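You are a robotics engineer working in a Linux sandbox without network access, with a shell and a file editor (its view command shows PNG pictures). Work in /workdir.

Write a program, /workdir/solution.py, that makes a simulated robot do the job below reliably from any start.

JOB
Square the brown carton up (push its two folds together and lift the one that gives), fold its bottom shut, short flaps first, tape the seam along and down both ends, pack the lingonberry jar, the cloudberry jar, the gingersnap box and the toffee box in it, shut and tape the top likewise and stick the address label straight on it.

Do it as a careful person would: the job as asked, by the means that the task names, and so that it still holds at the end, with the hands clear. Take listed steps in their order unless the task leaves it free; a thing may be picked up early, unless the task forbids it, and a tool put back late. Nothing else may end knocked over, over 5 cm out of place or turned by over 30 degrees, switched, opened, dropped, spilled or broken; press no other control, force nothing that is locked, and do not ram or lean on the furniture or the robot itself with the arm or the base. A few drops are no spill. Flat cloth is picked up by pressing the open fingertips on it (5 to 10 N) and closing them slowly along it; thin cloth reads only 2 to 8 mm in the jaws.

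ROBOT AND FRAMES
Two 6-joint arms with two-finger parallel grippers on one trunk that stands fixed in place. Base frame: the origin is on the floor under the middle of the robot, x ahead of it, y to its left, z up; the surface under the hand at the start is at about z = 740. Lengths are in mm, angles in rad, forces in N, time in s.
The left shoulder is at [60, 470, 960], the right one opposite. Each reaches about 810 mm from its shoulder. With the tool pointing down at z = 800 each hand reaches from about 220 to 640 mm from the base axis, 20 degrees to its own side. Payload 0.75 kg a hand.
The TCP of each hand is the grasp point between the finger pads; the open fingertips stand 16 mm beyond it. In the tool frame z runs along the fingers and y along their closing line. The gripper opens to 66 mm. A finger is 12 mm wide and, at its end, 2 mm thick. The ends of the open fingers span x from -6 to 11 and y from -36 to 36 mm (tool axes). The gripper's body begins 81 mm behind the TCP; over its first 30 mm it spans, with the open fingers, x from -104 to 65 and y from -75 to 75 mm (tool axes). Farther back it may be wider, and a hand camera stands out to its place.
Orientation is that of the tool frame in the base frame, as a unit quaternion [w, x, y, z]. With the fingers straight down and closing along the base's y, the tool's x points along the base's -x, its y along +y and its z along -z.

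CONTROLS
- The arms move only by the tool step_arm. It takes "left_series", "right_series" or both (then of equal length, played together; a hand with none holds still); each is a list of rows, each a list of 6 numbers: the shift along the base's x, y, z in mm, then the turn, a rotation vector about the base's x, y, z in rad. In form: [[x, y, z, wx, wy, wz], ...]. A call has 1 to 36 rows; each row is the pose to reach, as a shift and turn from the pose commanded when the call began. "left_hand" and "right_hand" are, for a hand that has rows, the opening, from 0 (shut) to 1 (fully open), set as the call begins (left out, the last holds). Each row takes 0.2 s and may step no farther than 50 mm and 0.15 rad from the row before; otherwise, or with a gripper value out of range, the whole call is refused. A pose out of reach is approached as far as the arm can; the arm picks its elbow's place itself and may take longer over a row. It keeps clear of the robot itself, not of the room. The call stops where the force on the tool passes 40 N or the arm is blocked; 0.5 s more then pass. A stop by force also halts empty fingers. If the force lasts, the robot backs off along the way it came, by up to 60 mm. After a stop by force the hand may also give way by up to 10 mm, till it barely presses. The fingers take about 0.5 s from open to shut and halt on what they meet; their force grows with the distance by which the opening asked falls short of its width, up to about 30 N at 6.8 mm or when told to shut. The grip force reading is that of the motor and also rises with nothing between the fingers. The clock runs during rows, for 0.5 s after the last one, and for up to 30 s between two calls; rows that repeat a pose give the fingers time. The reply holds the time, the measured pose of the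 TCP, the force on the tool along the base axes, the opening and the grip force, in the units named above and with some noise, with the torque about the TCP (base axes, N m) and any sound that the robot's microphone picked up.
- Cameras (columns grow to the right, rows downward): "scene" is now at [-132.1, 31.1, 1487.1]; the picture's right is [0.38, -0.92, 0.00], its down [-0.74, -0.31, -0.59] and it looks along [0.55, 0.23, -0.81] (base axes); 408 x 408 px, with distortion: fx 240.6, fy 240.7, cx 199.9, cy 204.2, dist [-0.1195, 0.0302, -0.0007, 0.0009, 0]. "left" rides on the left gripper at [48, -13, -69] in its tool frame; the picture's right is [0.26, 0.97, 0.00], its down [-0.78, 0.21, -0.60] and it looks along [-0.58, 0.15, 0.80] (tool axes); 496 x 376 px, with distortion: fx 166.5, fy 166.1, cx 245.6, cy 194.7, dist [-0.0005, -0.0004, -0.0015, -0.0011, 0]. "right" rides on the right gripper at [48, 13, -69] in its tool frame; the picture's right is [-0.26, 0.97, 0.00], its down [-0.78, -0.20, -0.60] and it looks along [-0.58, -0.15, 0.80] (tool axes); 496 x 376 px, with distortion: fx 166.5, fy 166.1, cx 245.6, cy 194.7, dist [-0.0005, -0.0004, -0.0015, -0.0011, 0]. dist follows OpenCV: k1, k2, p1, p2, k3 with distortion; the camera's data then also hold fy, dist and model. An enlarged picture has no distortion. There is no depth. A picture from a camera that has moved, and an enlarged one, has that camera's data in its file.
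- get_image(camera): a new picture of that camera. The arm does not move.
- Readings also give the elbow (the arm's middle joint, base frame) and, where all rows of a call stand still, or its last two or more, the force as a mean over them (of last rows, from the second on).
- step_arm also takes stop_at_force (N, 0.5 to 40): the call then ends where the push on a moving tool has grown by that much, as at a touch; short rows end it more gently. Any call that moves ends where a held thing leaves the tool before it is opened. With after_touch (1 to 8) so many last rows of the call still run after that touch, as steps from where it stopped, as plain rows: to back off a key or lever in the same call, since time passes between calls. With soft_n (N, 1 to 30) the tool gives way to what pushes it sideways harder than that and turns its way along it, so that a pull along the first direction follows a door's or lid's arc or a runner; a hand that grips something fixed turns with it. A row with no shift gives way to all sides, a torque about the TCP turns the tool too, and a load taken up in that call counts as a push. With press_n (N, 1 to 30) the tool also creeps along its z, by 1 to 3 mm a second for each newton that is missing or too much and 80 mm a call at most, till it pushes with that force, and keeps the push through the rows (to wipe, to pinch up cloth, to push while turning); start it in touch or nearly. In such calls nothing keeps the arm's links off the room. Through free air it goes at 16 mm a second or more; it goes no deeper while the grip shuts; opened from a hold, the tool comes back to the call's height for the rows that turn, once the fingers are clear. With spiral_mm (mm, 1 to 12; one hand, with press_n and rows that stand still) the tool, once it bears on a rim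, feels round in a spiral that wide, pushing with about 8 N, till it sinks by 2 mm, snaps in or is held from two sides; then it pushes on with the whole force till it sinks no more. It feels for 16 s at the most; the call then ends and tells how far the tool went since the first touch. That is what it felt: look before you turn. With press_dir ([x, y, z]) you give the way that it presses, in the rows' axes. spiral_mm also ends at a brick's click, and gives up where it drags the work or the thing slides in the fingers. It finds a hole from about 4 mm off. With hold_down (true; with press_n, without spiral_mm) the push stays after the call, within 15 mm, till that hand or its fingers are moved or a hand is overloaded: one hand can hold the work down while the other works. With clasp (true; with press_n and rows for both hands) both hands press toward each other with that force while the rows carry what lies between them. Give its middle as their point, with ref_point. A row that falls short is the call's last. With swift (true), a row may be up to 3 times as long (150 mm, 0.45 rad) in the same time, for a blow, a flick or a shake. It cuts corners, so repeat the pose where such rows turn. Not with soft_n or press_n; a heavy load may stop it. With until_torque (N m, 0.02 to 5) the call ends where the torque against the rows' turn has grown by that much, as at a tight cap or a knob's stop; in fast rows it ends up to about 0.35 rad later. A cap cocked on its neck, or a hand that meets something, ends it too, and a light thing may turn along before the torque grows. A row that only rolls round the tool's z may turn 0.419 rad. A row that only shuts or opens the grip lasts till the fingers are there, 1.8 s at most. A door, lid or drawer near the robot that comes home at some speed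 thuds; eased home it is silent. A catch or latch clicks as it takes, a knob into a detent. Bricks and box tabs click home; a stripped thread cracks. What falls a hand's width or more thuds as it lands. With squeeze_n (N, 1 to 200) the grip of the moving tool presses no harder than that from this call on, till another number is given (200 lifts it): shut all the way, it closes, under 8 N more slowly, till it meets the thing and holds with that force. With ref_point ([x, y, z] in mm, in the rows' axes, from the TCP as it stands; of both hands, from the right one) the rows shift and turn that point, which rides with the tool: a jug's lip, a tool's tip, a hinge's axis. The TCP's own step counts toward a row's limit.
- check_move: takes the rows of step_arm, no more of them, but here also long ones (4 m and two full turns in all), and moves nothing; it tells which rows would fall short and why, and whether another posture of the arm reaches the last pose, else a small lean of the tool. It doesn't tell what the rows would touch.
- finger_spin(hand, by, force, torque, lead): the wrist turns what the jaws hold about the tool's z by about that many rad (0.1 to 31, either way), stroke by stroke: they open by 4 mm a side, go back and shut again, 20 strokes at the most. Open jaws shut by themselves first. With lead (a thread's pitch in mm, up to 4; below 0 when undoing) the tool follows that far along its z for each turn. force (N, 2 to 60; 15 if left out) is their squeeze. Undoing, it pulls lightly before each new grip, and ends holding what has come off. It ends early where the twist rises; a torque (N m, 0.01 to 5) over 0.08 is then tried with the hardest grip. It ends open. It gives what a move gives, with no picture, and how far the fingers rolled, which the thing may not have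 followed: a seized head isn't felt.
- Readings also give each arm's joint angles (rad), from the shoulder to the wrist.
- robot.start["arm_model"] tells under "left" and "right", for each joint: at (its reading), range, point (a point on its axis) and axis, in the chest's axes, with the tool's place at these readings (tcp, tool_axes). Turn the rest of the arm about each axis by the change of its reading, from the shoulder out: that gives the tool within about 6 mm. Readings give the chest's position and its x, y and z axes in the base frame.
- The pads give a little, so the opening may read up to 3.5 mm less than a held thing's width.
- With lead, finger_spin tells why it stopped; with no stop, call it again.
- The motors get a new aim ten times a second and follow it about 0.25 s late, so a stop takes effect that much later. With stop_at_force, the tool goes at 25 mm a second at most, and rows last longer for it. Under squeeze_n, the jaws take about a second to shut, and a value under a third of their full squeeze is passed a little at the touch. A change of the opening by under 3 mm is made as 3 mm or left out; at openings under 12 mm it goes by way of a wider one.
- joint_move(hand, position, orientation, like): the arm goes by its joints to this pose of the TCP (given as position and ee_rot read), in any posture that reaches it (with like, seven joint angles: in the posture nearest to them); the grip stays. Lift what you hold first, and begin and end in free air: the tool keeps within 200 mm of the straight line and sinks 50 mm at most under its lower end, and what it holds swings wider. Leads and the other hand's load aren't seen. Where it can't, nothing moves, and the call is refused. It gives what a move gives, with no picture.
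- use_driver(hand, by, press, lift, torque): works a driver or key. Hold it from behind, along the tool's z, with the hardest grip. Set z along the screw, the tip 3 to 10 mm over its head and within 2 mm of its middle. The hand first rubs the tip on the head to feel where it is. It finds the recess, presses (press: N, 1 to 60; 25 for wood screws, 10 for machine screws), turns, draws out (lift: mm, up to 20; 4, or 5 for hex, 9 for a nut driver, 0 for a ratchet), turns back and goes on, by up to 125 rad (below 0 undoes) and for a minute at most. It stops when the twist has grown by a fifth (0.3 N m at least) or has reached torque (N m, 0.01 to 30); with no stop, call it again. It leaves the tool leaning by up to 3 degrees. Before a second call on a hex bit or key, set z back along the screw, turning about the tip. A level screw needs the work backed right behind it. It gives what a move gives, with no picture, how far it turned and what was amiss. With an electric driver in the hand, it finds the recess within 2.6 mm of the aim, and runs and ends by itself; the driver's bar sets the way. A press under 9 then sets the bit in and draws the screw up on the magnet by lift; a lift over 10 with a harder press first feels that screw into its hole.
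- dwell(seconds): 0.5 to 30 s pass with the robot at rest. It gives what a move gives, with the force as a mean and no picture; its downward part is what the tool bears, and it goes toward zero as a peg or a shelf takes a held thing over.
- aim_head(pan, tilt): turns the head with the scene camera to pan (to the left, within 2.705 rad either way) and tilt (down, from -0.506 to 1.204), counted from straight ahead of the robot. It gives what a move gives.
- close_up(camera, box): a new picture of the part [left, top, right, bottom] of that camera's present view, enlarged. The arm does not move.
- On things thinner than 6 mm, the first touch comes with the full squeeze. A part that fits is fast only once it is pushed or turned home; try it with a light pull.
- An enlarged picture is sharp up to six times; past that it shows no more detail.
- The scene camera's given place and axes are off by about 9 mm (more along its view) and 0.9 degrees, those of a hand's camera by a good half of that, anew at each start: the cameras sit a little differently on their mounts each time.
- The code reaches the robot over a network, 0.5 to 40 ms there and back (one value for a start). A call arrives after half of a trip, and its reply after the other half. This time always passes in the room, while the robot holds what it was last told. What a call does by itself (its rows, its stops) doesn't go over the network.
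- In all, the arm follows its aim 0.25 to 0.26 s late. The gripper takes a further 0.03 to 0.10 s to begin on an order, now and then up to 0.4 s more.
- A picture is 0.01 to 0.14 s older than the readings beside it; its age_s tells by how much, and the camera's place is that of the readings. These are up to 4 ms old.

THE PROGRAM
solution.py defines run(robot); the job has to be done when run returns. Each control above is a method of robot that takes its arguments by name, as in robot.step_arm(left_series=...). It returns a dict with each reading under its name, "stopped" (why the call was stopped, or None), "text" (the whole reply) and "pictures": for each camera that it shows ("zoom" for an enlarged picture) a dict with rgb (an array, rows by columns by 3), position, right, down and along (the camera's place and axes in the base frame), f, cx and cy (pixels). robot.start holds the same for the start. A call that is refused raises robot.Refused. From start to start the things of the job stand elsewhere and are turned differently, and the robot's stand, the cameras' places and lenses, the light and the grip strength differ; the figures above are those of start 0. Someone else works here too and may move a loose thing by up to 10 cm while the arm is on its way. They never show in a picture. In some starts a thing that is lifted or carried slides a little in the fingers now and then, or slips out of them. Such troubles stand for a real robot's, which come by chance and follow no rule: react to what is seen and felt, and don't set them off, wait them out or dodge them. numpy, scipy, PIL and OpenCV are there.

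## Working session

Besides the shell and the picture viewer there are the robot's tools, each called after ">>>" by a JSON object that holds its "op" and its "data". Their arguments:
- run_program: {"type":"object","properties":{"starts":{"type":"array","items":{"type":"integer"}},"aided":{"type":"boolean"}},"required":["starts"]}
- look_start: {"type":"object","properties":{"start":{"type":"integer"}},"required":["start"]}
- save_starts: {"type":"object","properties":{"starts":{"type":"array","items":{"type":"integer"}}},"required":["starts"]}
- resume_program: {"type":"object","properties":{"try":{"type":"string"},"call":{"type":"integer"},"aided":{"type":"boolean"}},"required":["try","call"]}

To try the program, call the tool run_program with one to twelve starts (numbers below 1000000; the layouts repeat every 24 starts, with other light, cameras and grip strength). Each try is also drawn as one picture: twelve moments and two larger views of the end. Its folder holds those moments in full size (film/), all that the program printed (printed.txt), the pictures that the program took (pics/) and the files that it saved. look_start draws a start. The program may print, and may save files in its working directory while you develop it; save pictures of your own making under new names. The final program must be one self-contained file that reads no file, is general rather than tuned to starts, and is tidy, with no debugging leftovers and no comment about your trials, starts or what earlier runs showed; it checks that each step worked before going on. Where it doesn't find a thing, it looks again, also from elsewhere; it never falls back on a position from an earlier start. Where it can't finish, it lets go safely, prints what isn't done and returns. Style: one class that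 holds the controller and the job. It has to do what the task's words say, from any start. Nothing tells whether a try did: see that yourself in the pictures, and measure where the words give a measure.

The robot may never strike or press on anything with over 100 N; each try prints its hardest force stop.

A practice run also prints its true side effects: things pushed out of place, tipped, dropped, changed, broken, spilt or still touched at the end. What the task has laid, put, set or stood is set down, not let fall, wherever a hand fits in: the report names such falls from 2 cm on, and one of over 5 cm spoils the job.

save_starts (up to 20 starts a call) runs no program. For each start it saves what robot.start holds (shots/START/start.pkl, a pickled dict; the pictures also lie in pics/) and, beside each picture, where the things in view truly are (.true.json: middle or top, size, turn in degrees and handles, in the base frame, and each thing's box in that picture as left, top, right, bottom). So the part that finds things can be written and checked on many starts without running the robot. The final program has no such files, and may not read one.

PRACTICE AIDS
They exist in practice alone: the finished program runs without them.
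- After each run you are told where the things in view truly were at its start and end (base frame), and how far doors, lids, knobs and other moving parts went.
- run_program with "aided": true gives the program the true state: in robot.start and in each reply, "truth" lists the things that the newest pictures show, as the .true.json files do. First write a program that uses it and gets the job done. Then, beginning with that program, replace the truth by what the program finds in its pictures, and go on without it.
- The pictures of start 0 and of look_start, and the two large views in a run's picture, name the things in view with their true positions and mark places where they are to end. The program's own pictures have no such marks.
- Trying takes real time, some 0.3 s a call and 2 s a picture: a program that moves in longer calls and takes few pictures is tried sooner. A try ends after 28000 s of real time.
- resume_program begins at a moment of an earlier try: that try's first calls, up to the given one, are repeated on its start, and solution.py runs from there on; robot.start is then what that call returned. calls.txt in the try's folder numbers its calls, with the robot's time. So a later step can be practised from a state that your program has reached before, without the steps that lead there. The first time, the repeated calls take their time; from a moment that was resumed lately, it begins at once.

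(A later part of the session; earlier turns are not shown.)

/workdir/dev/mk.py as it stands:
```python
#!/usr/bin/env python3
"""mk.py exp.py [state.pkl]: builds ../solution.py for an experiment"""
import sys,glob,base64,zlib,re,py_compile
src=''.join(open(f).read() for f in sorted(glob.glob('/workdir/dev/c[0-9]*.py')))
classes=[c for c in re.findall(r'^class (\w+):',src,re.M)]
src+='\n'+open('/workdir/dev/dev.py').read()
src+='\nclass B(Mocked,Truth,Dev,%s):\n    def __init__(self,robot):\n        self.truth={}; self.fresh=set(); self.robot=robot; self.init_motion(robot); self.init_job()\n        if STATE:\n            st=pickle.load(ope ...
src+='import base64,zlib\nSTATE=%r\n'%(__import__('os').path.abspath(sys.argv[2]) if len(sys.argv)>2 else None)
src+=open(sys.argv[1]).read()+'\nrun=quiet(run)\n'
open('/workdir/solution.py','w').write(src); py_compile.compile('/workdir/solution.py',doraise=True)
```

```bash
cd /workdir/dev && ls && cat go.sh && ./go.sh 'MISHAPS=4' && wc -l ../solution.py
```

```text
007_start20.pkl
007_start8.pkl
a.txt
a_.py
b.txt
b133.pkl
c0_geom.py
c1_motion.py
c2_cal.py
c3_plan.py
c4_shape.py
c5_job.py
c6_see.py
c7_fit.py
c8_look.py
cal.py
cal125.pkl
cal8.pkl
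cd1.py
cl.py
cp.py
cs.py
dev.py
drag16.pkl
drag55.pkl
ds.py
e.sh
e1.py
e10.py
e11.py
e12.py
e13.py
e14.py
e15.py
e16.py
e17.py
e18.py
e19.py
e2.py
e20.py
e21.py
e22.py
e23.py
e24.py
e25.py
e26.py
e27.py
e28.py
e29.py
e3.py
e30.py
e31.py
e32.py
e33.py
e34.py
e35.py
e36.py
e37.py
e4.py
e5.py
e7.py
e8.py
e9.py
ed.py
f1.py
f10.py
f125.pkl
f2.py
f3.py
f4.py
f5.py
f6.py
f7.py
f8.py
f9.py
final.py
fit.py
folded49.pkl
fr.py
g1.py
g2.py
g3.py
g4.py
go.sh
grip13.pkl
hold36.pkl
hover37.pkl
hs.py
im.py
lay.py
ld.py
le.py
lf.sh
lg.sh
lib.py
lp.py
lq.sh
mall.sh
mid52.pkl
mk.py
mk.sh
mm.sh
mock.py
mont.py
mshow.sh
old
old_c5.txt
p1.py
p10.py
p11.py
p125.pkl
p2.py
p3.py
p4.py
p5.py
p6.py
p7.py
p8.py
p9.py
pk.py
plot.py
pm.py
pre41.pkl
py
q1.py
q2.py
q3.py
q4.py
q5.pkl
q5.py
q6.py
q7.py
q8.py
ready49.pkl
rl.py
ro.py
s125.pkl
sf32.pkl
sf35.pkl
sn.sh
sp.py
sq.py
sq24.pkl
st.py
st137.pkl
st2.py
st3.py
st32.pkl
st4.py
st5.py
st6.py
st7.py
st8.py
sv.py
t1.py
t125.pkl
t133.pkl
t2.py
t2125.pkl
t3.py
t4.py
t80.pkl
taped40.pkl
tools.py
top.py
top2.py
top37.pkl
tp.py
tr.py
tt.py
tv.py
v1.py
v2.py
vert13.pkl
wi.py
wp.pkl
wp.py
wt.py
x1.py
x2.py
x3.py
xv.py
y1.py
y2.py
y3.py
y4.py
y5.py
y6.py
y7.py
y8.py
z1.py
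z2.pkl
z2.py
z3.py
z3_0.pkl
z3_1.pkl
z4.py
z4_0.pkl
z4_1.pkl
z5.py
z6.py
z7.py
z8.py
#!/bin/bash
# go.sh 'python settings' [state] [exp.py]
(echo "$1"; cat /workdir/dev/${3:-f1.py}) > /tmp/exp.py; cd /workdir/dev; python3 mk.py /tmp/exp.py $2
2851 ../solution.py
```

```bash
cd /workdir/dev && timeout 550 python3 mock.py 4 v 2>&1 | tail -40
```

```text
== 1 drag 0s cpu 13 plan 12
== 15 square_up 24s cpu 13
== 47 stand_up 74s cpu 14
   pick carry the carton 8 1
== 59 stand_up 103s cpu 24
   pick carry the carton 8 4
== 67 fold_short_flaps 120s cpu 24
== 75 fold_long_flaps 144s cpu 24
== 94 tape 193s cpu 25
== 155 roll_over 343s cpu 28
   pick clasp the carton 6 {'left': (0, 56), 'right': (70, 33)}
== 180 stand_up 389s cpu 29
== 192 splay 420s cpu 31
== 198 pack 442s cpu 31
== 210 pack 471s cpu 32
== 221 pack 501s cpu 32
== 232 pack 525s cpu 33
== 243 pack 553s cpu 33
== 254 pack 575s cpu 34
== 265 pack 603s cpu 34
== 276 pack 626s cpu 35
== 287 fold_short_flaps 655s cpu 35
== 295 fold_long_flaps 678s cpu 35
== 306 tape 716s cpu 36
== 368 label 867s cpu 39
   pick lay the label on 1 (0, 20, 90)
The carton is packed, taped and labelled.
 mock ok, 951 s
```

>>> {"op": "run_program", "data": {"starts": [179,187,168,184,178,175,170,186,185,171,189,174], "aided": true}}

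```text
start 179: the program ran to its end; ended at 1362 s after 709 calls; force stops 0; side effects: none; picture: runs/118_start179/film.png
truly, at the start (base frame, mm): brown carton middle [335.0, -137.0, 742.0], turned -113.0 degrees; lingonberry jar middle [312.0, 190.0, 781.0], turned -89.0 degrees; brown carton inside top [294.0, -120.0, 813.0], turned -113.0 degrees; cloudberry jar middle [314.0, 80.0, 781.0], turned -89.0 degrees; gingersnap box middle [225.0, 189.0, 768.0], turned -89.0 degrees; toffee box middle [227.0, 79.0, 765.0], turned -89.0 degrees; address label middle [427.0, 140.0, 815.0], turned -93.0 degrees; label feeder middle [452.0, 138.0, 777.0], turned -93.0 degrees; preserve board middle [271.0, 134.0, 744.0], turned -89.0 degrees; brown carton left wall middle [346.0, -109.0, 748.0], turned to 2.0 degrees (shut 90.0, open 0.0); brown carton left bottom flap middle [271.0, -77.0, 748.0], turned to 0.0 degrees (shut 90.0, open 0.0); brown carton left top flap middle [422.0, -141.0, 748.0], turned to 0.0 degrees (shut 90.0, open 0.0); brown carton front bottom flap middle [255.0, -103.0, 742.0], turned to 0.0 degrees (shut 90.0, open 0.0); brown carton front top flap middle [414.0, -171.0, 742.0], turned to 0.0 degrees (shut 90.0, open 0.0); brown carton back wall middle [280.0, -266.0, 751.0], turned to 178.0 degrees (shut 90.0, open 0.0); brown carton back bottom flap middle [201.0, -232.0, 751.0], turned to 0.0 degrees (shut 90.0, open 0.0)
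truly, at the end (base frame, mm): brown carton middle [402.0, -90.0, 792.0], turned -55.0 degrees; lingonberry jar middle [325.0, -150.0, 776.0], turned -65.0 degrees; address label middle [324.0, -147.0, 845.0], turned -146.0 degrees; blue tape gun middle [439.0, -447.0, 769.0], turned 3.0 degrees; brown carton right top flap middle [383.0, -189.0, 839.0], turned to 89.9 degrees (shut 90.0, open 0.0); yellow t-shirt middle [557.0, -669.0, 781.0], its own corners (two of the hem, then the upper outer ends) [[561.0, -733.0, 745.0], [561.0, -680.0, 745.0], [660.0, -649.0, 745.0], [481.0, -726.0, 745.0]], the middle of its top edge [568.0, -604.0, 746.0], 18% lying open; brown carton right wall middle [404.0, -218.0, 792.0], turned to 87.2 degrees (shut 90.0, open 0.0); brown carton back top flap middle [318.0, -158.0, 843.0], turned to 90.3 degrees (shut 90.0, open 0.0)
truly, parts that move: brown carton left wall turns from 90 (shut) to 0 (open) degrees: 2 at the start, 2 to 135.1 on the way, 87.2 at the end; brown carton left bottom flap turns from 90 (shut) to 0 (open) degrees: 0 at the start, 0 to 154.7 on the way, 89.7 at the end; brown carton left top flap turns from 90 (shut) to 0 (open) degrees: 0 at the start, 0 to 132.6 on the way, 89.9 at the end; brown carton front bottom flap turns from 90 (shut) to 0 (open) degrees: 0 at the start, -4.7 to 90.4 on the way, 90 at the end; brown carton front top flap turns from 90 (shut) to 0 (open) degrees: 0 at the start, -105.6 to 90.7 on the way, 90.2 at the end; brown carton back wall turns from 90 (shut) to 0 (open) degrees: 178 at the start, 45 to 178 on the way, 92.8 at the end; brown carton back bottom flap turns from 90 (shut) to 0 (open) degrees: 0 at the start, -1.5 to 90.4 on the way, 90 at the end; brown carton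 back top flap turns from 90 (shut) to 0 (open) degrees: 0 at the start, -113.4 to 90.4 on the way, 90.3 at the end
END

start 187: the program ran to its end; ended at 495 s after 282 calls; force stops 0; side effects: parcel gun is still touched; picture: runs/118_start187/film.png
truly, at the start (base frame, mm): brown carton middle [380.0, 26.0, 742.0], turned -79.0 degrees; lingonberry jar middle [319.0, 361.0, 781.0], turned -88.0 degrees; brown carton inside top [336.0, 17.0, 813.0], turned -79.0 degrees; cloudberry jar middle [322.0, 251.0, 781.0], turned -88.0 degrees; gingersnap box middle [232.0, 358.0, 768.0], turned -88.0 degrees; toffee box middle [235.0, 248.0, 765.0], turned -88.0 degrees; address label middle [467.0, 262.0, 815.0], turned -111.0 degrees; brown carton left bottom flap middle [293.0, 39.0, 748.0], turned to 0.0 degrees (shut 90.0, open 0.0); brown carton front bottom flap middle [295.0, 9.0, 742.0], turned to 0.0 degrees (shut 90.0, open 0.0); brown carton left wall middle [374.0, 55.0, 748.0], turned to 2.0 degrees (shut 90.0, open 0.0); brown carton back bottom flap middle [323.0, -128.0, 751.0], turned to 0.0 degrees (shut 90.0, open 0.0); brown carton back wall middle [407.0, -111.0, 751.0], turned to 178.0 degrees (shut 90.0, open 0.0); preserve board middle [278.0, 304.0, 744.0], turned -88.0 degrees; brown carton left top flap middle [455.0, 71.0, 748.0], turned to 0.0 degrees (shut 90.0, open 0.0); brown carton front top flap middle [465.0, 43.0, 742.0], turned to 0.0 degrees (shut 90.0, open 0.0); brown carton back top flap middle [492.0, -95.0, 751.0], turned to 0.0 degrees (shut 90.0, open 0.0)
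truly, at the end (base frame, mm): brown carton middle [311.0, -182.0, 861.0], turned -51.0 degrees; lingonberry jar middle [319.0, 361.0, 781.0], turned -88.0 degrees; brown carton inside top [366.0, -137.0, 906.0], turned -51.0 degrees; cloudberry jar middle [322.0, 251.0, 781.0], turned -88.0 degrees; gingersnap box middle [232.0, 358.0, 768.0], turned -88.0 degrees; toffee box middle [235.0, 248.0, 765.0], turned -88.0 degrees; address label middle [467.0, 262.0, 815.0], turned -111.0 degrees; blue tape gun middle [400.0, -414.0, 1084.0], turned 34.0 degrees; brown carton right bottom flap middle [411.0, -190.0, 906.0], turned to 93.2 degrees (shut 90.0, open 0.0); brown carton right wall middle [433.0, -218.0, 861.0], turned to 87.3 degrees (shut 90.0, open 0.0); brown carton front bottom flap middle [338.0, -160.0, 912.0], turned to 90.3 degrees (shut 90.0, open 0.0); brown carton back bottom flap middle [398.0, -119.0, 912.0], turned to 90.4 degrees (shut 90.0, open 0.0); brown carton right top flap middle [432.0, -218.0, 779.0], turned to -0.0 degrees (shut 90.0, open 0.0); brown carton left bottom flap middle [325.0, -89.0, 908.0], turned to 90.6 degrees (shut 90.0, open 0.0); brown carton front top flap middle [311.0, -182.0, 775.0], turned to 0.4 degrees (shut 90.0, open 0.0); preserve board middle [278.0, 304.0, 744.0], turned -88.0 degrees
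truly, parts that move: brown carton left bottom flap turns from 90 (shut) to 0 (open) degrees: 0 at the start, 0 to 148.8 on the way, 90.6 at the end; brown carton front bottom flap turns from 90 (shut) to 0 (open) degrees: 0 at the start, -1.5 to 90.4 on the way, 90.3 at the end; brown carton left wall turns from 90 (shut) to 0 (open) degrees: 2 at the start, 2 to 135 on the way, 87.3 at the end; brown carton back bottom flap turns from 90 (shut) to 0 (open) degrees: 0 at the start, -1.7 to 90.4 on the way, 90.4 at the end; brown carton back wall turns from 90 (shut) to 0 (open) degrees: 178 at the start, 45 to 178 on the way, 92.7 at the end; brown carton left top flap turns from 90 (shut) to 0 (open) degrees: 0 at the start, 0 to 0 on the way, 0 at the end; brown carton front top flap turns from 90 (shut) to 0 (open) degrees: 0 at the start, 0 to 1.7 on the way, 0.4 at the end; brown carton back top flap turns from 90 (shut) to 0 (open) degrees: 0 at the start, -0.4 to 1.5 on the way, 0.9 at the end
END

start 168: the program ran to its end; ended at 1259 s after 661 calls; force stops 0; side effects: none; picture: runs/118_start168/film.png
truly, at the start (base frame, mm): brown carton middle [310.0, -20.0, 742.0], turned -90.0 degrees; lingonberry jar middle [322.0, 435.0, 781.0], turned -98.0 degrees; brown carton inside top [265.0, -20.0, 813.0], turned -90.0 degrees; cloudberry jar middle [307.0, 326.0, 781.0], turned -98.0 degrees; gingersnap box middle [236.0, 447.0, 768.0], turned -98.0 degrees; toffee box middle [221.0, 338.0, 765.0], turned -98.0 degrees; address label middle [434.0, 280.0, 815.0], turned -90.0 degrees; yellow t-shirt middle [557.0, -569.0, 781.0], its own corners (two of the hem, then the upper outer ends) [[561.0, -633.0, 745.0],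 [561.0, -580.0, 745.0], [661.0, -548.0, 745.0], [482.0, -626.0, 745.0]], the middle of its top edge [569.0, -503.0, 746.0], 18% lying open; washing tub middle [570.0, -577.0, 775.0], turned 0.0 degrees; label feeder middle [460.0, 280.0, 777.0], turned -90.0 degrees; preserve board middle [273.0, 386.0, 744.0], turned -98.0 degrees; blue tape gun middle [330.0, -360.0, 769.0], turned 5.0 degrees; brown carton back top flap middle [396.0, -160.0, 751.0], turned to 0.0 degrees (shut 90.0, open 0.0); brown carton back wall middle [310.0, -160.0, 751.0], turned to 178.0 degrees (shut 90.0, open 0.0)
truly, at the end (base frame, mm): brown carton middle [404.0, -93.0, 792.0], turned -55.0 degrees; lingonberry jar middle [333.0, -149.0, 776.0], turned -127.0 degrees; address label middle [325.0, -148.0, 845.0], turned -147.0 degrees; preserve board middle [274.0, 386.0, 744.0], turned -97.0 degrees; blue tape gun middle [345.0, -356.0, 769.0], turned 15.0 degrees; yellow t-shirt middle [557.0, -569.0, 781.0], its own corners (two of the hem, then the upper outer ends) [[561.0, -633.0, 745.0], [561.0, -580.0, 745.0], [661.0, -548.0, 745.0], [482.0, -626.0, 745.0]], the middle of its top edge [569.0, -503.0, 746.0], 18% lying open; label feeder middle [460.0, 280.0, 777.0], turned -90.0 degrees; brown carton right top flap middle [384.0, -192.0, 839.0], turned to 89.9 degrees (shut 90.0, open 0.0); washing tub middle [570.0, -577.0, 775.0], turned 0.0 degrees; brown carton right wall middle [406.0, -220.0, 792.0], turned to 87.7 degrees (shut 90.0, open 0.0); brown carton back top flap middle [319.0, -160.0, 843.0], turned to 90.2 degrees (shut 90.0, open 0.0)
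truly, parts that move: brown carton back top flap turns from 90 (shut) to 0 (open) degrees: 0 at the start, -111.9 to 90.4 on the way, 90.2 at the end; brown carton back wall turns from 90 (shut) to 0 (open) degrees: 178 at the start, 45 to 178 on the way, 92.3 at the end; brown carton back bottom flap turns from 90 (shut) to 0 (open) degrees: 0 at the start, -1.5 to 90.5 on the way, 90 at the end; brown carton right top flap turns from 90 (shut) to 0 (open) degrees: -0 at the start, -0 to 136.7 on the way, 89.9 at the end; brown carton right wall turns from 90 (shut) to 0 (open) degrees: 2 at the start, 2 to 87.8 on the way, 87.7 at the end; brown carton right bottom flap turns from 90 (shut) to 0 (open) degrees: -0 at the start, -0 to 156.2 on the way, 89.7 at the end; brown carton left wall turns from 90 (shut) to 0 (open) degrees: 2 at the start, 2 to 135.1 on the way, 87.7 at the end; brown carton left top flap turns from 90 (shut) to 0 (open) degrees: 0 at the start, 0 to 130.8 on the way, 89.9 at the end
END

start 184: the program ran to its end; ended at 62 s after 45 calls; force stops 0; side effects: none; picture: runs/118_start184/film.png
truly, at the start (base frame, mm): brown carton middle [347.0, -225.0, 742.0], turned -119.0 degrees; lingonberry jar middle [326.0, 111.0, 781.0], turned -89.0 degrees; brown carton inside top [308.0, -203.0, 813.0], turned -119.0 degrees; cloudberry jar middle [329.0, 1.0, 781.0], turned -89.0 degrees; gingersnap box middle [240.0, 109.0, 768.0], turned -89.0 degrees; toffee box middle [242.0, -1.0, 765.0], turned -89.0 degrees; address label middle [474.0, 16.0, 815.0], turned -78.0 degrees; brown carton left wall middle [362.0, -198.0, 748.0], turned to 2.0 degrees (shut 90.0, open 0.0); brown carton back wall middle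 [279.0, -347.0, 751.0], turned to 178.0 degrees (shut 90.0, open 0.0); brown carton left top flap middle [434.0, -238.0, 748.0], turned to 0.0 degrees (shut 90.0, open 0.0); brown carton front top flap middle [423.0, -266.0, 742.0], turned to 0.0 degrees (shut 90.0, open 0.0); brown carton back top flap middle [355.0, -389.0, 751.0], turned to 0.0 degrees (shut 90.0, open 0.0); brown carton left bottom flap middle [289.0, -158.0, 748.0], turned to 0.0 degrees (shut 90.0, open 0.0); brown carton front bottom flap middle [271.0, -183.0, 742.0], turned to 0.0 degrees (shut 90.0, open 0.0); brown carton back bottom flap middle [204.0, -305.0, 751.0], turned to 0.0 degrees (shut 90.0, open 0.0); preserve board middle [286.0, 55.0, 744.0], turned -89.0 degrees
truly, at the end (base frame, mm): brown carton middle [347.0, -225.0, 742.0], turned -119.0 degrees; lingonberry jar middle [326.0, 111.0, 781.0], turned -89.0 degrees; brown carton inside top [308.0, -203.0, 813.0], turned -119.0 degrees; cloudberry jar middle [329.0, 1.0, 781.0], turned -89.0 degrees; gingersnap box middle [240.0, 109.0, 768.0], turned -89.0 degrees; toffee box middle [242.0, -1.0, 765.0], turned -89.0 degrees; address label middle [474.0, 16.0, 815.0], turned -78.0 degrees; blue tape gun middle [370.0, -685.0, 769.0], turned 8.0 degrees; brown carton back top flap middle [355.0, -389.0, 751.0], turned to 0.0 degrees (shut 90.0, open 0.0); brown carton right wall middle [265.0, -374.0, 744.0], turned to 2.0 degrees (shut 90.0, open 0.0); brown carton back wall middle [279.0, -347.0, 751.0], turned to 178.0 degrees (shut 90.0, open 0.0); brown carton back bottom flap middle [204.0, -305.0, 751.0], turned to 0.0 degrees (shut 90.0, open 0.0)
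truly, parts that move: brown carton left wall turns from 90 (shut) to 0 (open) degrees: 2 at the start, 2 to 2 on the way, 2 at the end; brown carton back wall turns from 90 (shut) to 0 (open) degrees: 178 at the start, 178 to 178 on the way, 178 at the end; brown carton left top flap turns from 90 (shut) to 0 (open) degrees: 0 at the start, 0 to 0 on the way, 0 at the end; brown carton front top flap turns from 90 (shut) to 0 (open) degrees: 0 at the start, 0 to 0 on the way, 0 at the end; brown carton back top flap turns from 90 (shut) to 0 (open) degrees: 0 at the start, 0 to 0 on the way, 0 at the end; brown carton left bottom flap turns from 90 (shut) to 0 (open) degrees: 0 at the start, 0 to 0 on the way, 0 at the end; brown carton front bottom flap turns from 90 (shut) to 0 (open) degrees: 0 at the start, 0 to 0 on the way, 0 at the end; brown carton back bottom flap turns from 90 (shut) to 0 (open) degrees: 0 at the start, 0 to 0 on the way, 0 at the end
END

start 178: the program ran to its end; ended at 1163 s after 598 calls; force stops 0; side effects: none; picture: runs/118_start178/film.png
truly, at the start (base frame, mm): brown carton middle [390.0, -224.0, 742.0], turned -64.0 degrees; lingonberry jar middle [351.0, 146.0, 781.0], turned -93.0 degrees; brown carton inside top [350.0, -244.0, 813.0], turned -64.0 degrees; cloudberry jar middle [346.0, 37.0, 781.0], turned -93.0 degrees; gingersnap box middle [264.0, 150.0, 768.0], turned -93.0 degrees; toffee box middle [259.0, 40.0, 765.0], turned -93.0 degrees; address label middle [458.0, 92.0, 815.0], turned -87.0 degrees; preserve board middle [306.0, 93.0, 744.0], turned -93.0 degrees; label feeder middle [484.0, 93.0, 777.0], turned -87.0 degrees; brown carton left wall middle [376.0, -197.0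, 748.0], turned to 2.0 degrees (shut 90.0, open 0.0); brown carton left bottom flap middle [302.0, -234.0, 748.0], turned to 0.0 degrees (shut 90.0, open 0.0); brown carton front bottom flap middle [312.0, -262.0, 742.0], turned to 0.0 degrees (shut 90.0, open 0.0); brown carton left top flap middle [450.0, -161.0, 748.0], turned to 0.0 degrees (shut 90.0, open 0.0); brown carton front top flap middle [467.0, -186.0, 742.0], turned to 0.0 degrees (shut 90.0, open 0.0); brown carton back wall middle [452.0, -349.0, 751.0], turned to 178.0 degrees (shut 90.0, open 0.0); brown carton back bottom flap middle [374.0, -388.0, 751.0], turned to 0.0 degrees (shut 90.0, open 0.0)
truly, at the end (base frame, mm): brown carton middle [450.0, -94.0, 792.0], turned -64.0 degrees; lingonberry jar middle [357.0, -138.0, 776.0], turned -53.0 degrees; address label middle [353.0, -133.0, 845.0], turned -154.0 degrees; blue tape gun middle [427.0, -594.0, 769.0], turned 5.0 degrees; brown carton right top flap middle [414.0, -187.0, 839.0], turned to 89.9 degrees (shut 90.0, open 0.0); brown carton right wall middle [431.0, -219.0, 792.0], turned to 88.6 degrees (shut 90.0, open 0.0)
truly, parts that move: brown carton left wall turns from 90 (shut) to 0 (open) degrees: 2 at the start, 2 to 135.1 on the way, 88.6 at the end; brown carton left bottom flap turns from 90 (shut) to 0 (open) degrees: 0 at the start, 0 to 143.5 on the way, 89.7 at the end; brown carton front bottom flap turns from 90 (shut) to 0 (open) degrees: 0 at the start, -1.5 to 90.5 on the way, 90 at the end; brown carton left top flap turns from 90 (shut) to 0 (open) degrees: 0 at the start, 0 to 126.1 on the way, 89.9 at the end; brown carton front top flap turns from 90 (shut) to 0 (open) degrees: 0 at the start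, -95.8 to 90.9 on the way, 90.2 at the end; brown carton back wall turns from 90 (shut) to 0 (open) degrees: 178 at the start, 45 to 178 on the way, 91.4 at the end; brown carton back bottom flap turns from 90 (shut) to 0 (open) degrees: 0 at the start, -1.5 to 90.6 on the way, 90 at the end; brown carton back top flap turns from 90 (shut) to 0 (open) degrees: 0 at the start, -110.8 to 90.5 on the way, 90.3 at the end
END

start 175: the program ran to its end; ended at 1166 s after 593 calls; force stops 0; side effects: none; picture: runs/118_start175/film.png
truly, at the start (base frame, mm): brown carton middle [352.0, -208.0, 742.0], turned -103.0 degrees; lingonberry jar middle [360.0, 133.0, 781.0], turned -94.0 degrees; brown carton inside top [309.0, -198.0, 813.0], turned -103.0 degrees; cloudberry jar middle [352.0, 23.0, 781.0], turned -94.0 degrees; gingersnap box middle [273.0, 139.0, 768.0], turned -94.0 degrees; toffee box middle [265.0, 29.0, 765.0], turned -94.0 degrees; address label middle [467.0, 62.0, 815.0], turned -88.0 degrees; label feeder middle [493.0, 63.0, 777.0], turned -88.0 degrees; preserve board middle [314.0, 81.0, 744.0], turned -94.0 degrees; brown carton left wall middle [359.0, -179.0, 748.0], turned to 2.0 degrees (shut 90.0, open 0.0); brown carton back wall middle [322.0, -344.0, 751.0], turned to 178.0 degrees (shut 90.0, open 0.0); brown carton left bottom flap middle [278.0, -161.0, 748.0], turned to 0.0 degrees (shut 90.0, open 0.0); brown carton front bottom flap middle [268.0, -189.0, 742.0], turned to 0.0 degrees (shut 90.0, open 0.0); brown carton left top flap middle [439.0, -196.0, 748.0], turned to 0.0 degrees (shut 90.0, open 0.0); brown carton front top flap middle [437.0, -227.0, 742.0], turned to 0.0 degrees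 (shut 90.0, open 0.0); brown carton back bottom flap middle [238.0, -326.0, 751.0], turned to 0.0 degrees (shut 90.0, open 0.0)
truly, at the end (base frame, mm): brown carton middle [414.0, -98.0, 798.0], turned -54.0 degrees; lingonberry jar middle [333.0, -165.0, 777.0], turned 14.0 degrees; address label middle [338.0, -157.0, 847.0], turned -144.0 degrees; blue tape gun middle [377.0, -583.0, 769.0], turned 9.0 degrees; brown carton right top flap middle [394.0, -198.0, 842.0], turned to 90.0 degrees (shut 90.0, open 0.0); brown carton back top flap middle [329.0, -167.0, 844.0], turned to 90.3 degrees (shut 90.0, open 0.0); brown carton right wall middle [418.0, -225.0, 795.0], turned to 87.7 degrees (shut 90.0, open 0.0); brown carton back wall middle [302.0, -187.0, 792.0], turned to 92.3 degrees (shut 90.0, open 0.0)
truly, parts that move: brown carton left wall turns from 90 (shut) to 0 (open) degrees: 2 at the start, 2 to 135.1 on the way, 87.7 at the end; brown carton back wall turns from 90 (shut) to 0 (open) degrees: 178 at the start, 45 to 178 on the way, 92.3 at the end; brown carton left bottom flap turns from 90 (shut) to 0 (open) degrees: 0 at the start, 0 to 159.6 on the way, 89.7 at the end; brown carton front bottom flap turns from 90 (shut) to 0 (open) degrees: 0 at the start, -4 to 90.5 on the way, 89.5 at the end; brown carton left top flap turns from 90 (shut) to 0 (open) degrees: 0 at the start, 0 to 135.8 on the way, 90 at the end; brown carton front top flap turns from 90 (shut) to 0 (open) degrees: 0 at the start, -110.1 to 90.9 on the way, 90.3 at the end; brown carton back bottom flap turns from 90 (shut) to 0 (open) degrees: 0 at the start, -1.6 to 90.4 on the way, 89 at the end; brown carton back top flap turns from 90 (shut) to 0 (open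) degrees: 0 at the start, -112.4 to 90.5 on the way, 90.3 at the end
END

start 170: the program ran to its end; ended at 896 s after 508 calls; force stops 0; side effects: none; picture: runs/118_start170/film.png
truly, at the start (base frame, mm): brown carton middle [416.0, -94.0, 742.0], turned -120.0 degrees; lingonberry jar middle [385.0, 278.0, 781.0], turned -94.0 degrees; brown carton inside top [377.0, -71.0, 813.0], turned -120.0 degrees; cloudberry jar middle [376.0, 168.0, 781.0], turned -94.0 degrees; gingersnap box middle [298.0, 285.0, 768.0], turned -94.0 degrees; toffee box middle [290.0, 175.0, 765.0], turned -94.0 degrees; address label middle [508.0, 156.0, 815.0], turned -106.0 degrees; preserve board middle [339.0, 227.0, 744.0], turned -94.0 degrees; brown carton left bottom flap middle [360.0, -26.0, 748.0], turned to 0.0 degrees (shut 90.0, open 0.0); brown carton front bottom flap middle [341.0, -50.0, 742.0], turned to 0.0 degrees (shut 90.0, open 0.0); brown carton back bottom flap middle [270.0, -171.0, 751.0], turned to 0.0 degrees (shut 90.0, open 0.0); label feeder middle [533.0, 149.0, 777.0], turned -106.0 degrees; brown carton left wall middle [431.0, -68.0, 748.0], turned to 2.0 degrees (shut 90.0, open 0.0); brown carton back wall middle [345.0, -215.0, 751.0], turned to 178.0 degrees (shut 90.0, open 0.0); brown carton left top flap middle [502.0, -110.0, 748.0], turned to 0.0 degrees (shut 90.0, open 0.0); brown carton front top flap middle [490.0, -138.0, 742.0], turned to 0.0 degrees (shut 90.0, open 0.0)
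truly, at the end (base frame, mm): brown carton middle [436.0, -97.0, 792.0], turned -62.0 degrees; lingonberry jar middle [344.0, -147.0, 777.0], turned -103.0 degrees; brown carton inside top [373.0, -131.0, 748.0], turned -62.0 degrees; cloudberry jar middle [399.0, -119.0, 777.0], turned -94.0 degrees; gingersnap box middle [355.0, -68.0, 767.0], turned -150.0 degrees; toffee box middle [387.0, -193.0, 765.0], turned 28.0 degrees; address label middle [508.0, 156.0, 815.0], turned -106.0 degrees; brown carton right top flap middle [421.0, -222.0, 875.0], turned to 0.0 degrees (shut 90.0, open 0.0); blue tape gun middle [403.0, -337.0, 769.0], turned 32.0 degrees; brown carton back top flap middle [281.0, -181.0, 858.0], turned to -65.3 degrees (shut 90.0, open 0.0); brown carton right wall middle [420.0, -222.0, 792.0], turned to 88.8 degrees (shut 90.0, open 0.0)
truly, parts that move: brown carton left bottom flap turns from 90 (shut) to 0 (open) degrees: 0 at the start, 0 to 149.8 on the way, 89.9 at the end; brown carton front bottom flap turns from 90 (shut) to 0 (open) degrees: 0 at the start, -1.5 to 90.7 on the way, 90.2 at the end; brown carton back bottom flap turns from 90 (shut) to 0 (open) degrees: 0 at the start, -1.5 to 90.9 on the way, 90.1 at the end; brown carton left wall turns from 90 (shut) to 0 (open) degrees: 2 at the start, 2 to 135.1 on the way, 88.8 at the end; brown carton back wall turns from 90 (shut) to 0 (open) degrees: 178 at the start, 45 to 178 on the way, 91.2 at the end; brown carton left top flap turns from 90 (shut) to 0 (open) degrees: 0 at the start, 0 to 0 on the way, 0 at the end; brown carton front top flap turns from 90 (shut) to 0 (open) degrees: 0 at the start, -103.1 to 1.5 on the way, -58 at the end; brown carton back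 top flap turns from 90 (shut) to 0 (open) degrees: 0 at the start, -113.5 to 4.9 on the way, -65.3 at the end
EXC KeyError('mishaps') [('run', 2831), ('run', 2849), ('run', 2103), ('do_job', 2089), ('let_everything_go', 2807)]

start 186: the program ran to its end; ended at 1211 s after 632 calls; force stops 0; side effects: none; picture: runs/118_start186/film.png
truly, at the start (base frame, mm): brown carton middle [403.0, -3.0, 742.0], turned -100.0 degrees; lingonberry jar middle [371.0, 348.0, 781.0], turned -89.0 degrees; brown carton inside top [359.0, 5.0, 813.0], turned -100.0 degrees; cloudberry jar middle [373.0, 238.0, 781.0], turned -89.0 degrees; gingersnap box middle [284.0, 346.0, 768.0], turned -89.0 degrees; toffee box middle [286.0, 236.0, 765.0], turned -89.0 degrees; address label middle [515.0, 246.0, 815.0], turned -110.0 degrees; brown carton left bottom flap middle [327.0, 41.0, 748.0], turned to 0.0 degrees (shut 90.0, open 0.0); brown carton left wall middle [408.0, 27.0, 748.0], turned to 2.0 degrees (shut 90.0, open 0.0); brown carton front bottom flap middle [318.0, 12.0, 742.0], turned to 0.0 degrees (shut 90.0, open 0.0); brown carton back bottom flap middle [294.0, -126.0, 751.0], turned to 0.0 degrees (shut 90.0, open 0.0); brown carton left top flap middle [489.0, 13.0, 748.0], turned to 0.0 degrees (shut 90.0, open 0.0); brown carton back wall middle [379.0, -141.0, 751.0], turned to 178.0 degrees (shut 90.0, open 0.0); preserve board middle [330.0, 292.0, 744.0], turned -89.0 degrees; brown carton front top flap middle [488.0, -18.0, 742.0], turned to 0.0 degrees (shut 90.0, open 0.0); brown carton back top flap middle [464.0, -155.0, 751.0], turned to 0.0 degrees (shut 90.0, open 0.0)
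truly, at the end (base frame, mm): brown carton middle [398.0, -88.0, 792.0], turned -55.0 degrees; lingonberry jar middle [319.0, -149.0, 776.0], turned -101.0 degrees; address label middle [317.0, -145.0, 845.0], turned -145.0 degrees; preserve board middle [330.0, 292.0, 744.0], turned -89.0 degrees; blue tape gun middle [478.0, -349.0, 769.0], turned 9.0 degrees; brown carton right top flap middle [378.0, -187.0, 839.0], turned to 89.9 degrees (shut 90.0, open 0.0); brown carton right wall middle [400.0, -216.0, 792.0], turned to 87.2 degrees (shut 90.0, open 0.0); brown carton back top flap middle [314.0, -156.0, 843.0], turned to 90.3 degrees (shut 90.0, open 0.0)
truly, parts that move: brown carton left bottom flap turns from 90 (shut) to 0 (open) degrees: 0 at the start, -2.1 to 155.4 on the way, 89.7 at the end; brown carton left wall turns from 90 (shut) to 0 (open) degrees: 2 at the start, 2 to 135.1 on the way, 87.2 at the end; brown carton front bottom flap turns from 90 (shut) to 0 (open) degrees: 0 at the start, -1.3 to 90.5 on the way, 90 at the end; brown carton back bottom flap turns from 90 (shut) to 0 (open) degrees: 0 at the start, -1.5 to 90.4 on the way, 90 at the end; brown carton left top flap turns from 90 (shut) to 0 (open) degrees: 0 at the start, 0 to 130.9 on the way, 89.9 at the end; brown carton back wall turns from 90 (shut) to 0 (open) degrees: 178 at the start, 45 to 178 on the way, 92.8 at the end; brown carton front top flap turns from 90 (shut) to 0 (open) degrees: 0 at the start, -106.9 to 90.8 on the way, 90.2 at the end; brown carton back top flap turns from 90 (shut) to 0 (open) degrees: 0 at the start, -109.6 to 90.5 on the way, 90.3 at the end
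END

start 185: the program ran to its end; ended at 1172 s after 608 calls; force stops 0; side effects: none; picture: runs/118_start185/film.png
truly, at the start (base frame, mm): brown carton middle [320.0, -175.0, 742.0], turned -73.0 degrees; lingonberry jar middle [326.0, 196.0, 781.0], turned -87.0 degrees; brown carton inside top [277.0, -189.0, 813.0], turned -73.0 degrees; cloudberry jar middle [331.0, 86.0, 781.0], turned -87.0 degrees; gingersnap box middle [239.0, 192.0, 768.0], turned -87.0 degrees; toffee box middle [244.0, 83.0, 765.0], turned -87.0 degrees; address label middle [446.0, 111.0, 815.0], turned -115.0 degrees; brown carton left wall middle [311.0, -147.0, 748.0], turned to 2.0 degrees (shut 90.0, open 0.0); preserve board middle [286.0, 139.0, 744.0], turned -87.0 degrees; brown carton left bottom flap middle [232.0, -171.0, 748.0], turned to 0.0 degrees (shut 90.0, open 0.0); brown carton left top flap middle [389.0, -122.0, 748.0], turned to 0.0 degrees (shut 90.0, open 0.0); brown carton front bottom flap middle [237.0, -201.0, 742.0], turned to 0.0 degrees (shut 90.0, open 0.0); brown carton front top flap middle [402.0, -150.0, 742.0], turned to 0.0 degrees (shut 90.0, open 0.0); brown carton back wall middle [361.0, -309.0, 751.0], turned to 178.0 degrees (shut 90.0, open 0.0); label feeder middle [470.0, 100.0, 777.0], turned -115.0 degrees; brown carton back bottom flap middle [279.0, -335.0, 751.0], turned to 0.0 degrees (shut 90.0, open 0.0)
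truly, at the end (base frame, mm): brown carton middle [412.0, -84.0, 792.0], turned -57.0 degrees; cloudberry jar middle [334.0, -142.0, 776.0], turned -133.0 degrees; address label middle [329.0, -135.0, 845.0], turned -147.0 degrees; blue tape gun middle [352.0, -565.0, 769.0], turned 19.0 degrees; brown carton right top flap middle [389.0, -181.0, 839.0], turned to 90.0 degrees (shut 90.0, open 0.0); brown carton right wall middle [410.0, -211.0, 792.0], turned to 88.1 degrees (shut 90.0, open 0.0); brown carton back top flap middle [325.0, -147.0, 843.0], turned to 90.3 degrees (shut 90.0, open 0.0)
truly, parts that move: brown carton left wall turns from 90 (shut) to 0 (open) degrees: 2 at the start, 2 to 135.1 on the way, 88.1 at the end; brown carton left bottom flap turns from 90 (shut) to 0 (open) degrees: 0 at the start, 0 to 153.5 on the way, 89.7 at the end; brown carton left top flap turns from 90 (shut) to 0 (open) degrees: 0 at the start, 0 to 134.5 on the way, 90 at the end; brown carton front bottom flap turns from 90 (shut) to 0 (open) degrees: 0 at the start, -1 to 90.5 on the way, 90 at the end; brown carton front top flap turns from 90 (shut) to 0 (open) degrees: 0 at the start, -103.9 to 91 on the way, 90.3 at the end; brown carton back wall turns from 90 (shut) to 0 (open) degrees: 178 at the start, 45 to 178 on the way, 91.9 at the end; brown carton back bottom flap turns from 90 (shut) to 0 (open) degrees: 0 at the start, -1.4 to 90.6 on the way, 90 at the end; brown carton back top flap turns from 90 (shut) to 0 (open) degrees: 0 at the start, -114.5 to 90.5 on the way, 90.3 at the end
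END

start 171: the program ran to its end; ended at 1170 s after 590 calls; force stops 0; side effects: none; picture: runs/118_start171/film.png
truly, at the start (base frame, mm): brown carton middle [407.0, -109.0, 742.0], turned -109.0 degrees; lingonberry jar middle [386.0, 222.0, 781.0], turned -89.0 degrees; brown carton inside top [365.0, -94.0, 813.0], turned -109.0 degrees; cloudberry jar middle [388.0, 112.0, 781.0], turned -89.0 degrees; gingersnap box middle [299.0, 220.0, 768.0], turned -89.0 degrees; toffee box middle [301.0, 110.0, 765.0], turned -89.0 degrees; address label middle [518.0, 107.0, 815.0], turned -86.0 degrees; preserve board middle [345.0, 166.0, 744.0], turned -89.0 degrees; brown carton left bottom flap middle [339.0, -54.0, 748.0], turned to 0.0 degrees (shut 90.0, open 0.0); brown carton front bottom flap middle [325.0, -81.0, 742.0], turned to 0.0 degrees (shut 90.0, open 0.0); brown carton left wall middle [417.0, -80.0, 748.0], turned to 2.0 degrees (shut 90.0, open 0.0); label feeder middle [544.0, 108.0, 777.0], turned -86.0 degrees; brown carton back bottom flap middle [280.0, -213.0, 751.0], turned to 0.0 degrees (shut 90.0, open 0.0); brown carton left top flap middle [495.0, -107.0, 748.0], turned to 0.0 degrees (shut 90.0, open 0.0); brown carton back wall middle [361.0, -241.0, 751.0], turned to 178.0 degrees (shut 90.0, open 0.0); brown carton front top flap middle [488.0, -137.0, 742.0], turned to 0.0 degrees (shut 90.0, open 0.0)
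truly, at the end (base frame, mm): brown carton middle [396.0, -93.0, 792.0], turned -52.0 degrees; lingonberry jar middle [322.0, -154.0, 776.0], turned -80.0 degrees; address label middle [316.0, -149.0, 845.0], turned -143.0 degrees; blue tape gun middle [431.0, -458.0, 769.0], turned 12.0 degrees; brown carton right top flap middle [380.0, -192.0, 839.0], turned to 89.9 degrees (shut 90.0, open 0.0); brown carton back top flap middle [314.0, -164.0, 843.0], turned to 90.3 degrees (shut 90.0, open 0.0); brown carton right wall middle [403.0, -220.0, 792.0], turned to 87.2 degrees (shut 90.0, open 0.0); brown carton back wall middle [286.0, -185.0, 792.0], turned to 92.8 degrees (shut 90.0, open 0.0)
truly, parts that move: brown carton left bottom flap turns from 90 (shut) to 0 (open) degrees: 0 at the start, 0 to 156.1 on the way, 89.7 at the end; brown carton front bottom flap turns from 90 (shut) to 0 (open) degrees: 0 at the start, -1.8 to 90.4 on the way, 90 at the end; brown carton left wall turns from 90 (shut) to 0 (open) degrees: 2 at the start, 2 to 135.1 on the way, 87.2 at the end; brown carton back bottom flap turns from 90 (shut) to 0 (open) degrees: 0 at the start, -1.8 to 90.5 on the way, 90 at the end; brown carton left top flap turns from 90 (shut) to 0 (open) degrees: 0 at the start, 0 to 135.4 on the way, 89.9 at the end; brown carton back wall turns from 90 (shut) to 0 (open) degrees: 178 at the start, 45 to 178 on the way, 92.8 at the end; brown carton front top flap turns from 90 (shut) to 0 (open) degrees: 0 at the start, -102.1 to 90.7 on the way, 90.2 at the end; brown carton back top flap turns from 90 (shut) to 0 (open) degrees: 0 at the start, -112 to 90.4 on the way, 90.3 at the end
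END

start 189: the program ran to its end; ended at 1190 s after 601 calls; force stops 0; side effects: none; picture: runs/118_start189/film.png
truly, at the start (base frame, mm): brown carton middle [487.0, -205.0, 742.0], turned -75.0 degrees; lingonberry jar middle [483.0, 163.0, 781.0], turned -97.0 degrees; brown carton inside top [444.0, -216.0, 813.0], turned -75.0 degrees; cloudberry jar middle [469.0, 54.0, 781.0], turned -97.0 degrees; gingersnap box middle [397.0, 174.0, 768.0], turned -97.0 degrees; toffee box middle [383.0, 65.0, 765.0], turned -97.0 degrees; address label middle [592.0, 36.0, 815.0], turned -81.0 degrees; preserve board middle [435.0, 114.0, 744.0], turned -97.0 degrees; brown carton left bottom flap middle [400.0, -197.0, 748.0], turned to 0.0 degrees (shut 90.0, open 0.0); brown carton front bottom flap middle [403.0, -227.0, 742.0], turned to 0.0 degrees (shut 90.0, open 0.0); brown carton left wall middle [479.0, -176.0, 748.0], turned to 2.0 degrees (shut 90.0, open 0.0); brown carton back bottom flap middle [439.0, -362.0, 751.0], turned to 0.0 degrees (shut 90.0, open 0.0); brown carton back wall middle [522.0, -340.0, 751.0], turned to 178.0 degrees (shut 90.0, open 0.0); label feeder middle [618.0, 40.0, 777.0], turned -81.0 degrees; brown carton left top flap middle [559.0, -155.0, 748.0], turned to 0.0 degrees (shut 90.0, open 0.0); brown carton front top flap middle [570.0, -183.0, 742.0], turned to 0.0 degrees (shut 90.0, open 0.0)
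truly, at the end (base frame, mm): brown carton middle [431.0, -97.0, 792.0], turned -56.0 degrees; lingonberry jar middle [353.0, -154.0, 776.0], turned -145.0 degrees; address label middle [350.0, -153.0, 845.0], turned -148.0 degrees; blue tape gun middle [489.0, -536.0, 769.0], turned 6.0 degrees; brown carton right top flap middle [410.0, -196.0, 839.0], turned to 89.9 degrees (shut 90.0, open 0.0); brown carton back top flap middle [346.0, -163.0, 843.0], turned to 90.2 degrees (shut 90.0, open 0.0); brown carton right wall middle [431.0, -225.0, 792.0], turned to 87.2 degrees (shut 90.0, open 0.0)
truly, parts that move: brown carton left bottom flap turns from 90 (shut) to 0 (open) degrees: 0 at the start, 0 to 154.7 on the way, 89.7 at the end; brown carton front bottom flap turns from 90 (shut) to 0 (open) degrees: 0 at the start, -1.5 to 90.4 on the way, 90 at the end; brown carton left wall turns from 90 (shut) to 0 (open) degrees: 2 at the start, 2 to 135.1 on the way, 87.2 at the end; brown carton back bottom flap turns from 90 (shut) to 0 (open) degrees: 0 at the start, -1.6 to 90.4 on the way, 90 at the end; brown carton back wall turns from 90 (shut) to 0 (open) degrees: 178 at the start, 45 to 178 on the way, 92.8 at the end; brown carton left top flap turns from 90 (shut) to 0 (open) degrees: 0 at the start, 0 to 133.7 on the way, 89.9 at the end; brown carton front top flap turns from 90 (shut) to 0 (open) degrees: 0 at the start, -104.6 to 90.7 on the way, 90.2 at the end; brown carton back top flap turns from 90 (shut) to 0 (open) degrees: 0 at the start, -111.1 to 90.3 on the way, 90.2 at the end
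END

start 174: the program ran to its end; ended at 201 s after 156 calls; force stops 0; side effects: none; picture: runs/118_start174/film.png
truly, at the start (base frame, mm): brown carton middle [388.0, -152.0, 742.0], turned -80.0 degrees; lingonberry jar middle [379.0, 193.0, 781.0], turned -87.0 degrees; brown carton inside top [344.0, -160.0, 813.0], turned -80.0 degrees; cloudberry jar middle [385.0, 83.0, 781.0], turned -87.0 degrees; gingersnap box middle [292.0, 188.0, 768.0], turned -87.0 degrees; toffee box middle [298.0, 78.0, 765.0], turned -87.0 degrees; address label middle [517.0, 141.0, 815.0], turned -111.0 degrees; brown carton back wall middle [413.0, -290.0, 751.0], turned to 178.0 degrees (shut 90.0, open 0.0); brown carton left wall middle [383.0, -123.0, 748.0], turned to 2.0 degrees (shut 90.0, open 0.0); brown carton left bottom flap middle [302.0, -137.0, 748.0], turned to 0.0 degrees (shut 90.0, open 0.0); brown carton back bottom flap middle [328.0, -305.0, 751.0], turned to 0.0 degrees (shut 90.0, open 0.0); brown carton front bottom flap middle [303.0, -168.0, 742.0], turned to 0.0 degrees (shut 90.0, open 0.0); brown carton left top flap middle [464.0, -108.0, 748.0], turned to 0.0 degrees (shut 90.0, open 0.0); brown carton back top flap middle [498.0, -274.0, 751.0], turned to 0.0 degrees (shut 90.0, open 0.0); brown carton front top flap middle [473.0, -137.0, 742.0], turned to 0.0 degrees (shut 90.0, open 0.0); preserve board middle [340.0, 136.0, 744.0], turned -87.0 degrees
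truly, at the end (base frame, mm): brown carton middle [448.0, -296.0, 742.0], turned -87.0 degrees; lingonberry jar middle [379.0, 193.0, 781.0], turned -87.0 degrees; brown carton inside top [404.0, -298.0, 813.0], turned -87.0 degrees; cloudberry jar middle [385.0, 83.0, 781.0], turned -87.0 degrees; gingersnap box middle [292.0, 188.0, 768.0], turned -87.0 degrees; toffee box middle [298.0, 78.0, 765.0], turned -87.0 degrees; address label middle [517.0, 141.0, 815.0], turned -111.0 degrees; brown carton back bottom flap middle [363.0, -318.0, 884.0], turned to 0.0 degrees (shut 90.0, open 0.0); brown carton right bottom flap middle [372.0, -411.0, 813.0], turned to -0.0 degrees (shut 90.0, open 0.0); brown carton back wall middle [449.0, -313.0, 884.0], turned to 97.2 degrees (shut 90.0, open 0.0); brown carton right wall middle [455.0, -406.0, 813.0], turned to 82.8 degrees (shut 90.0, open 0.0); blue tape gun middle [453.0, -546.0, 769.0], turned 10.0 degrees; brown carton back top flap middle [535.0, -308.0, 884.0], turned to 0.0 degrees (shut 90.0, open 0.0); brown carton right top flap middle [537.0, -401.0, 813.0], turned to -0.0 degrees (shut 90.0, open 0.0); brown carton front bottom flap middle [362.0, -301.0, 742.0], turned to 0.6 degrees (shut 90.0, open 0.0); brown carton left bottom flap middle [360.0, -208.0, 813.0], turned to 0.0 degrees (shut 90.0, open 0.0)
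truly, parts that move: brown carton back wall turns from 90 (shut) to 0 (open) degrees: 178 at the start, 45 to 178 on the way, 97.2 at the end; brown carton left wall turns from 90 (shut) to 0 (open) degrees: 2 at the start, 2 to 135 on the way, 82.8 at the end; brown carton left bottom flap turns from 90 (shut) to 0 (open) degrees: 0 at the start, 0 to 0 on the way, 0 at the end; brown carton back bottom flap turns from 90 (shut) to 0 (open) degrees: 0 at the start, 0 to 0 on the way, 0 at the end; brown carton front bottom flap turns from 90 (shut) to 0 (open) degrees: 0 at the start, 0 to 0.6 on the way, 0.6 at the end; brown carton left top flap turns from 90 (shut) to 0 (open) degrees: 0 at the start, 0 to 0 on the way, 0 at the end; brown carton back top flap turns from 90 (shut) to 0 (open) degrees: 0 at the start, 0 to 0 on the way, 0 at the end; brown carton front top flap turns from 90 (shut) to 0 (open) degrees: 0 at the start, 0 to 0.4 on the way, 0.4 at the end
EXC KeyError('mishaps') [('run', 2831), ('run', 2849), ('run', 2103), ('do_job', 2089), ('let_everything_go', 2807)]
```

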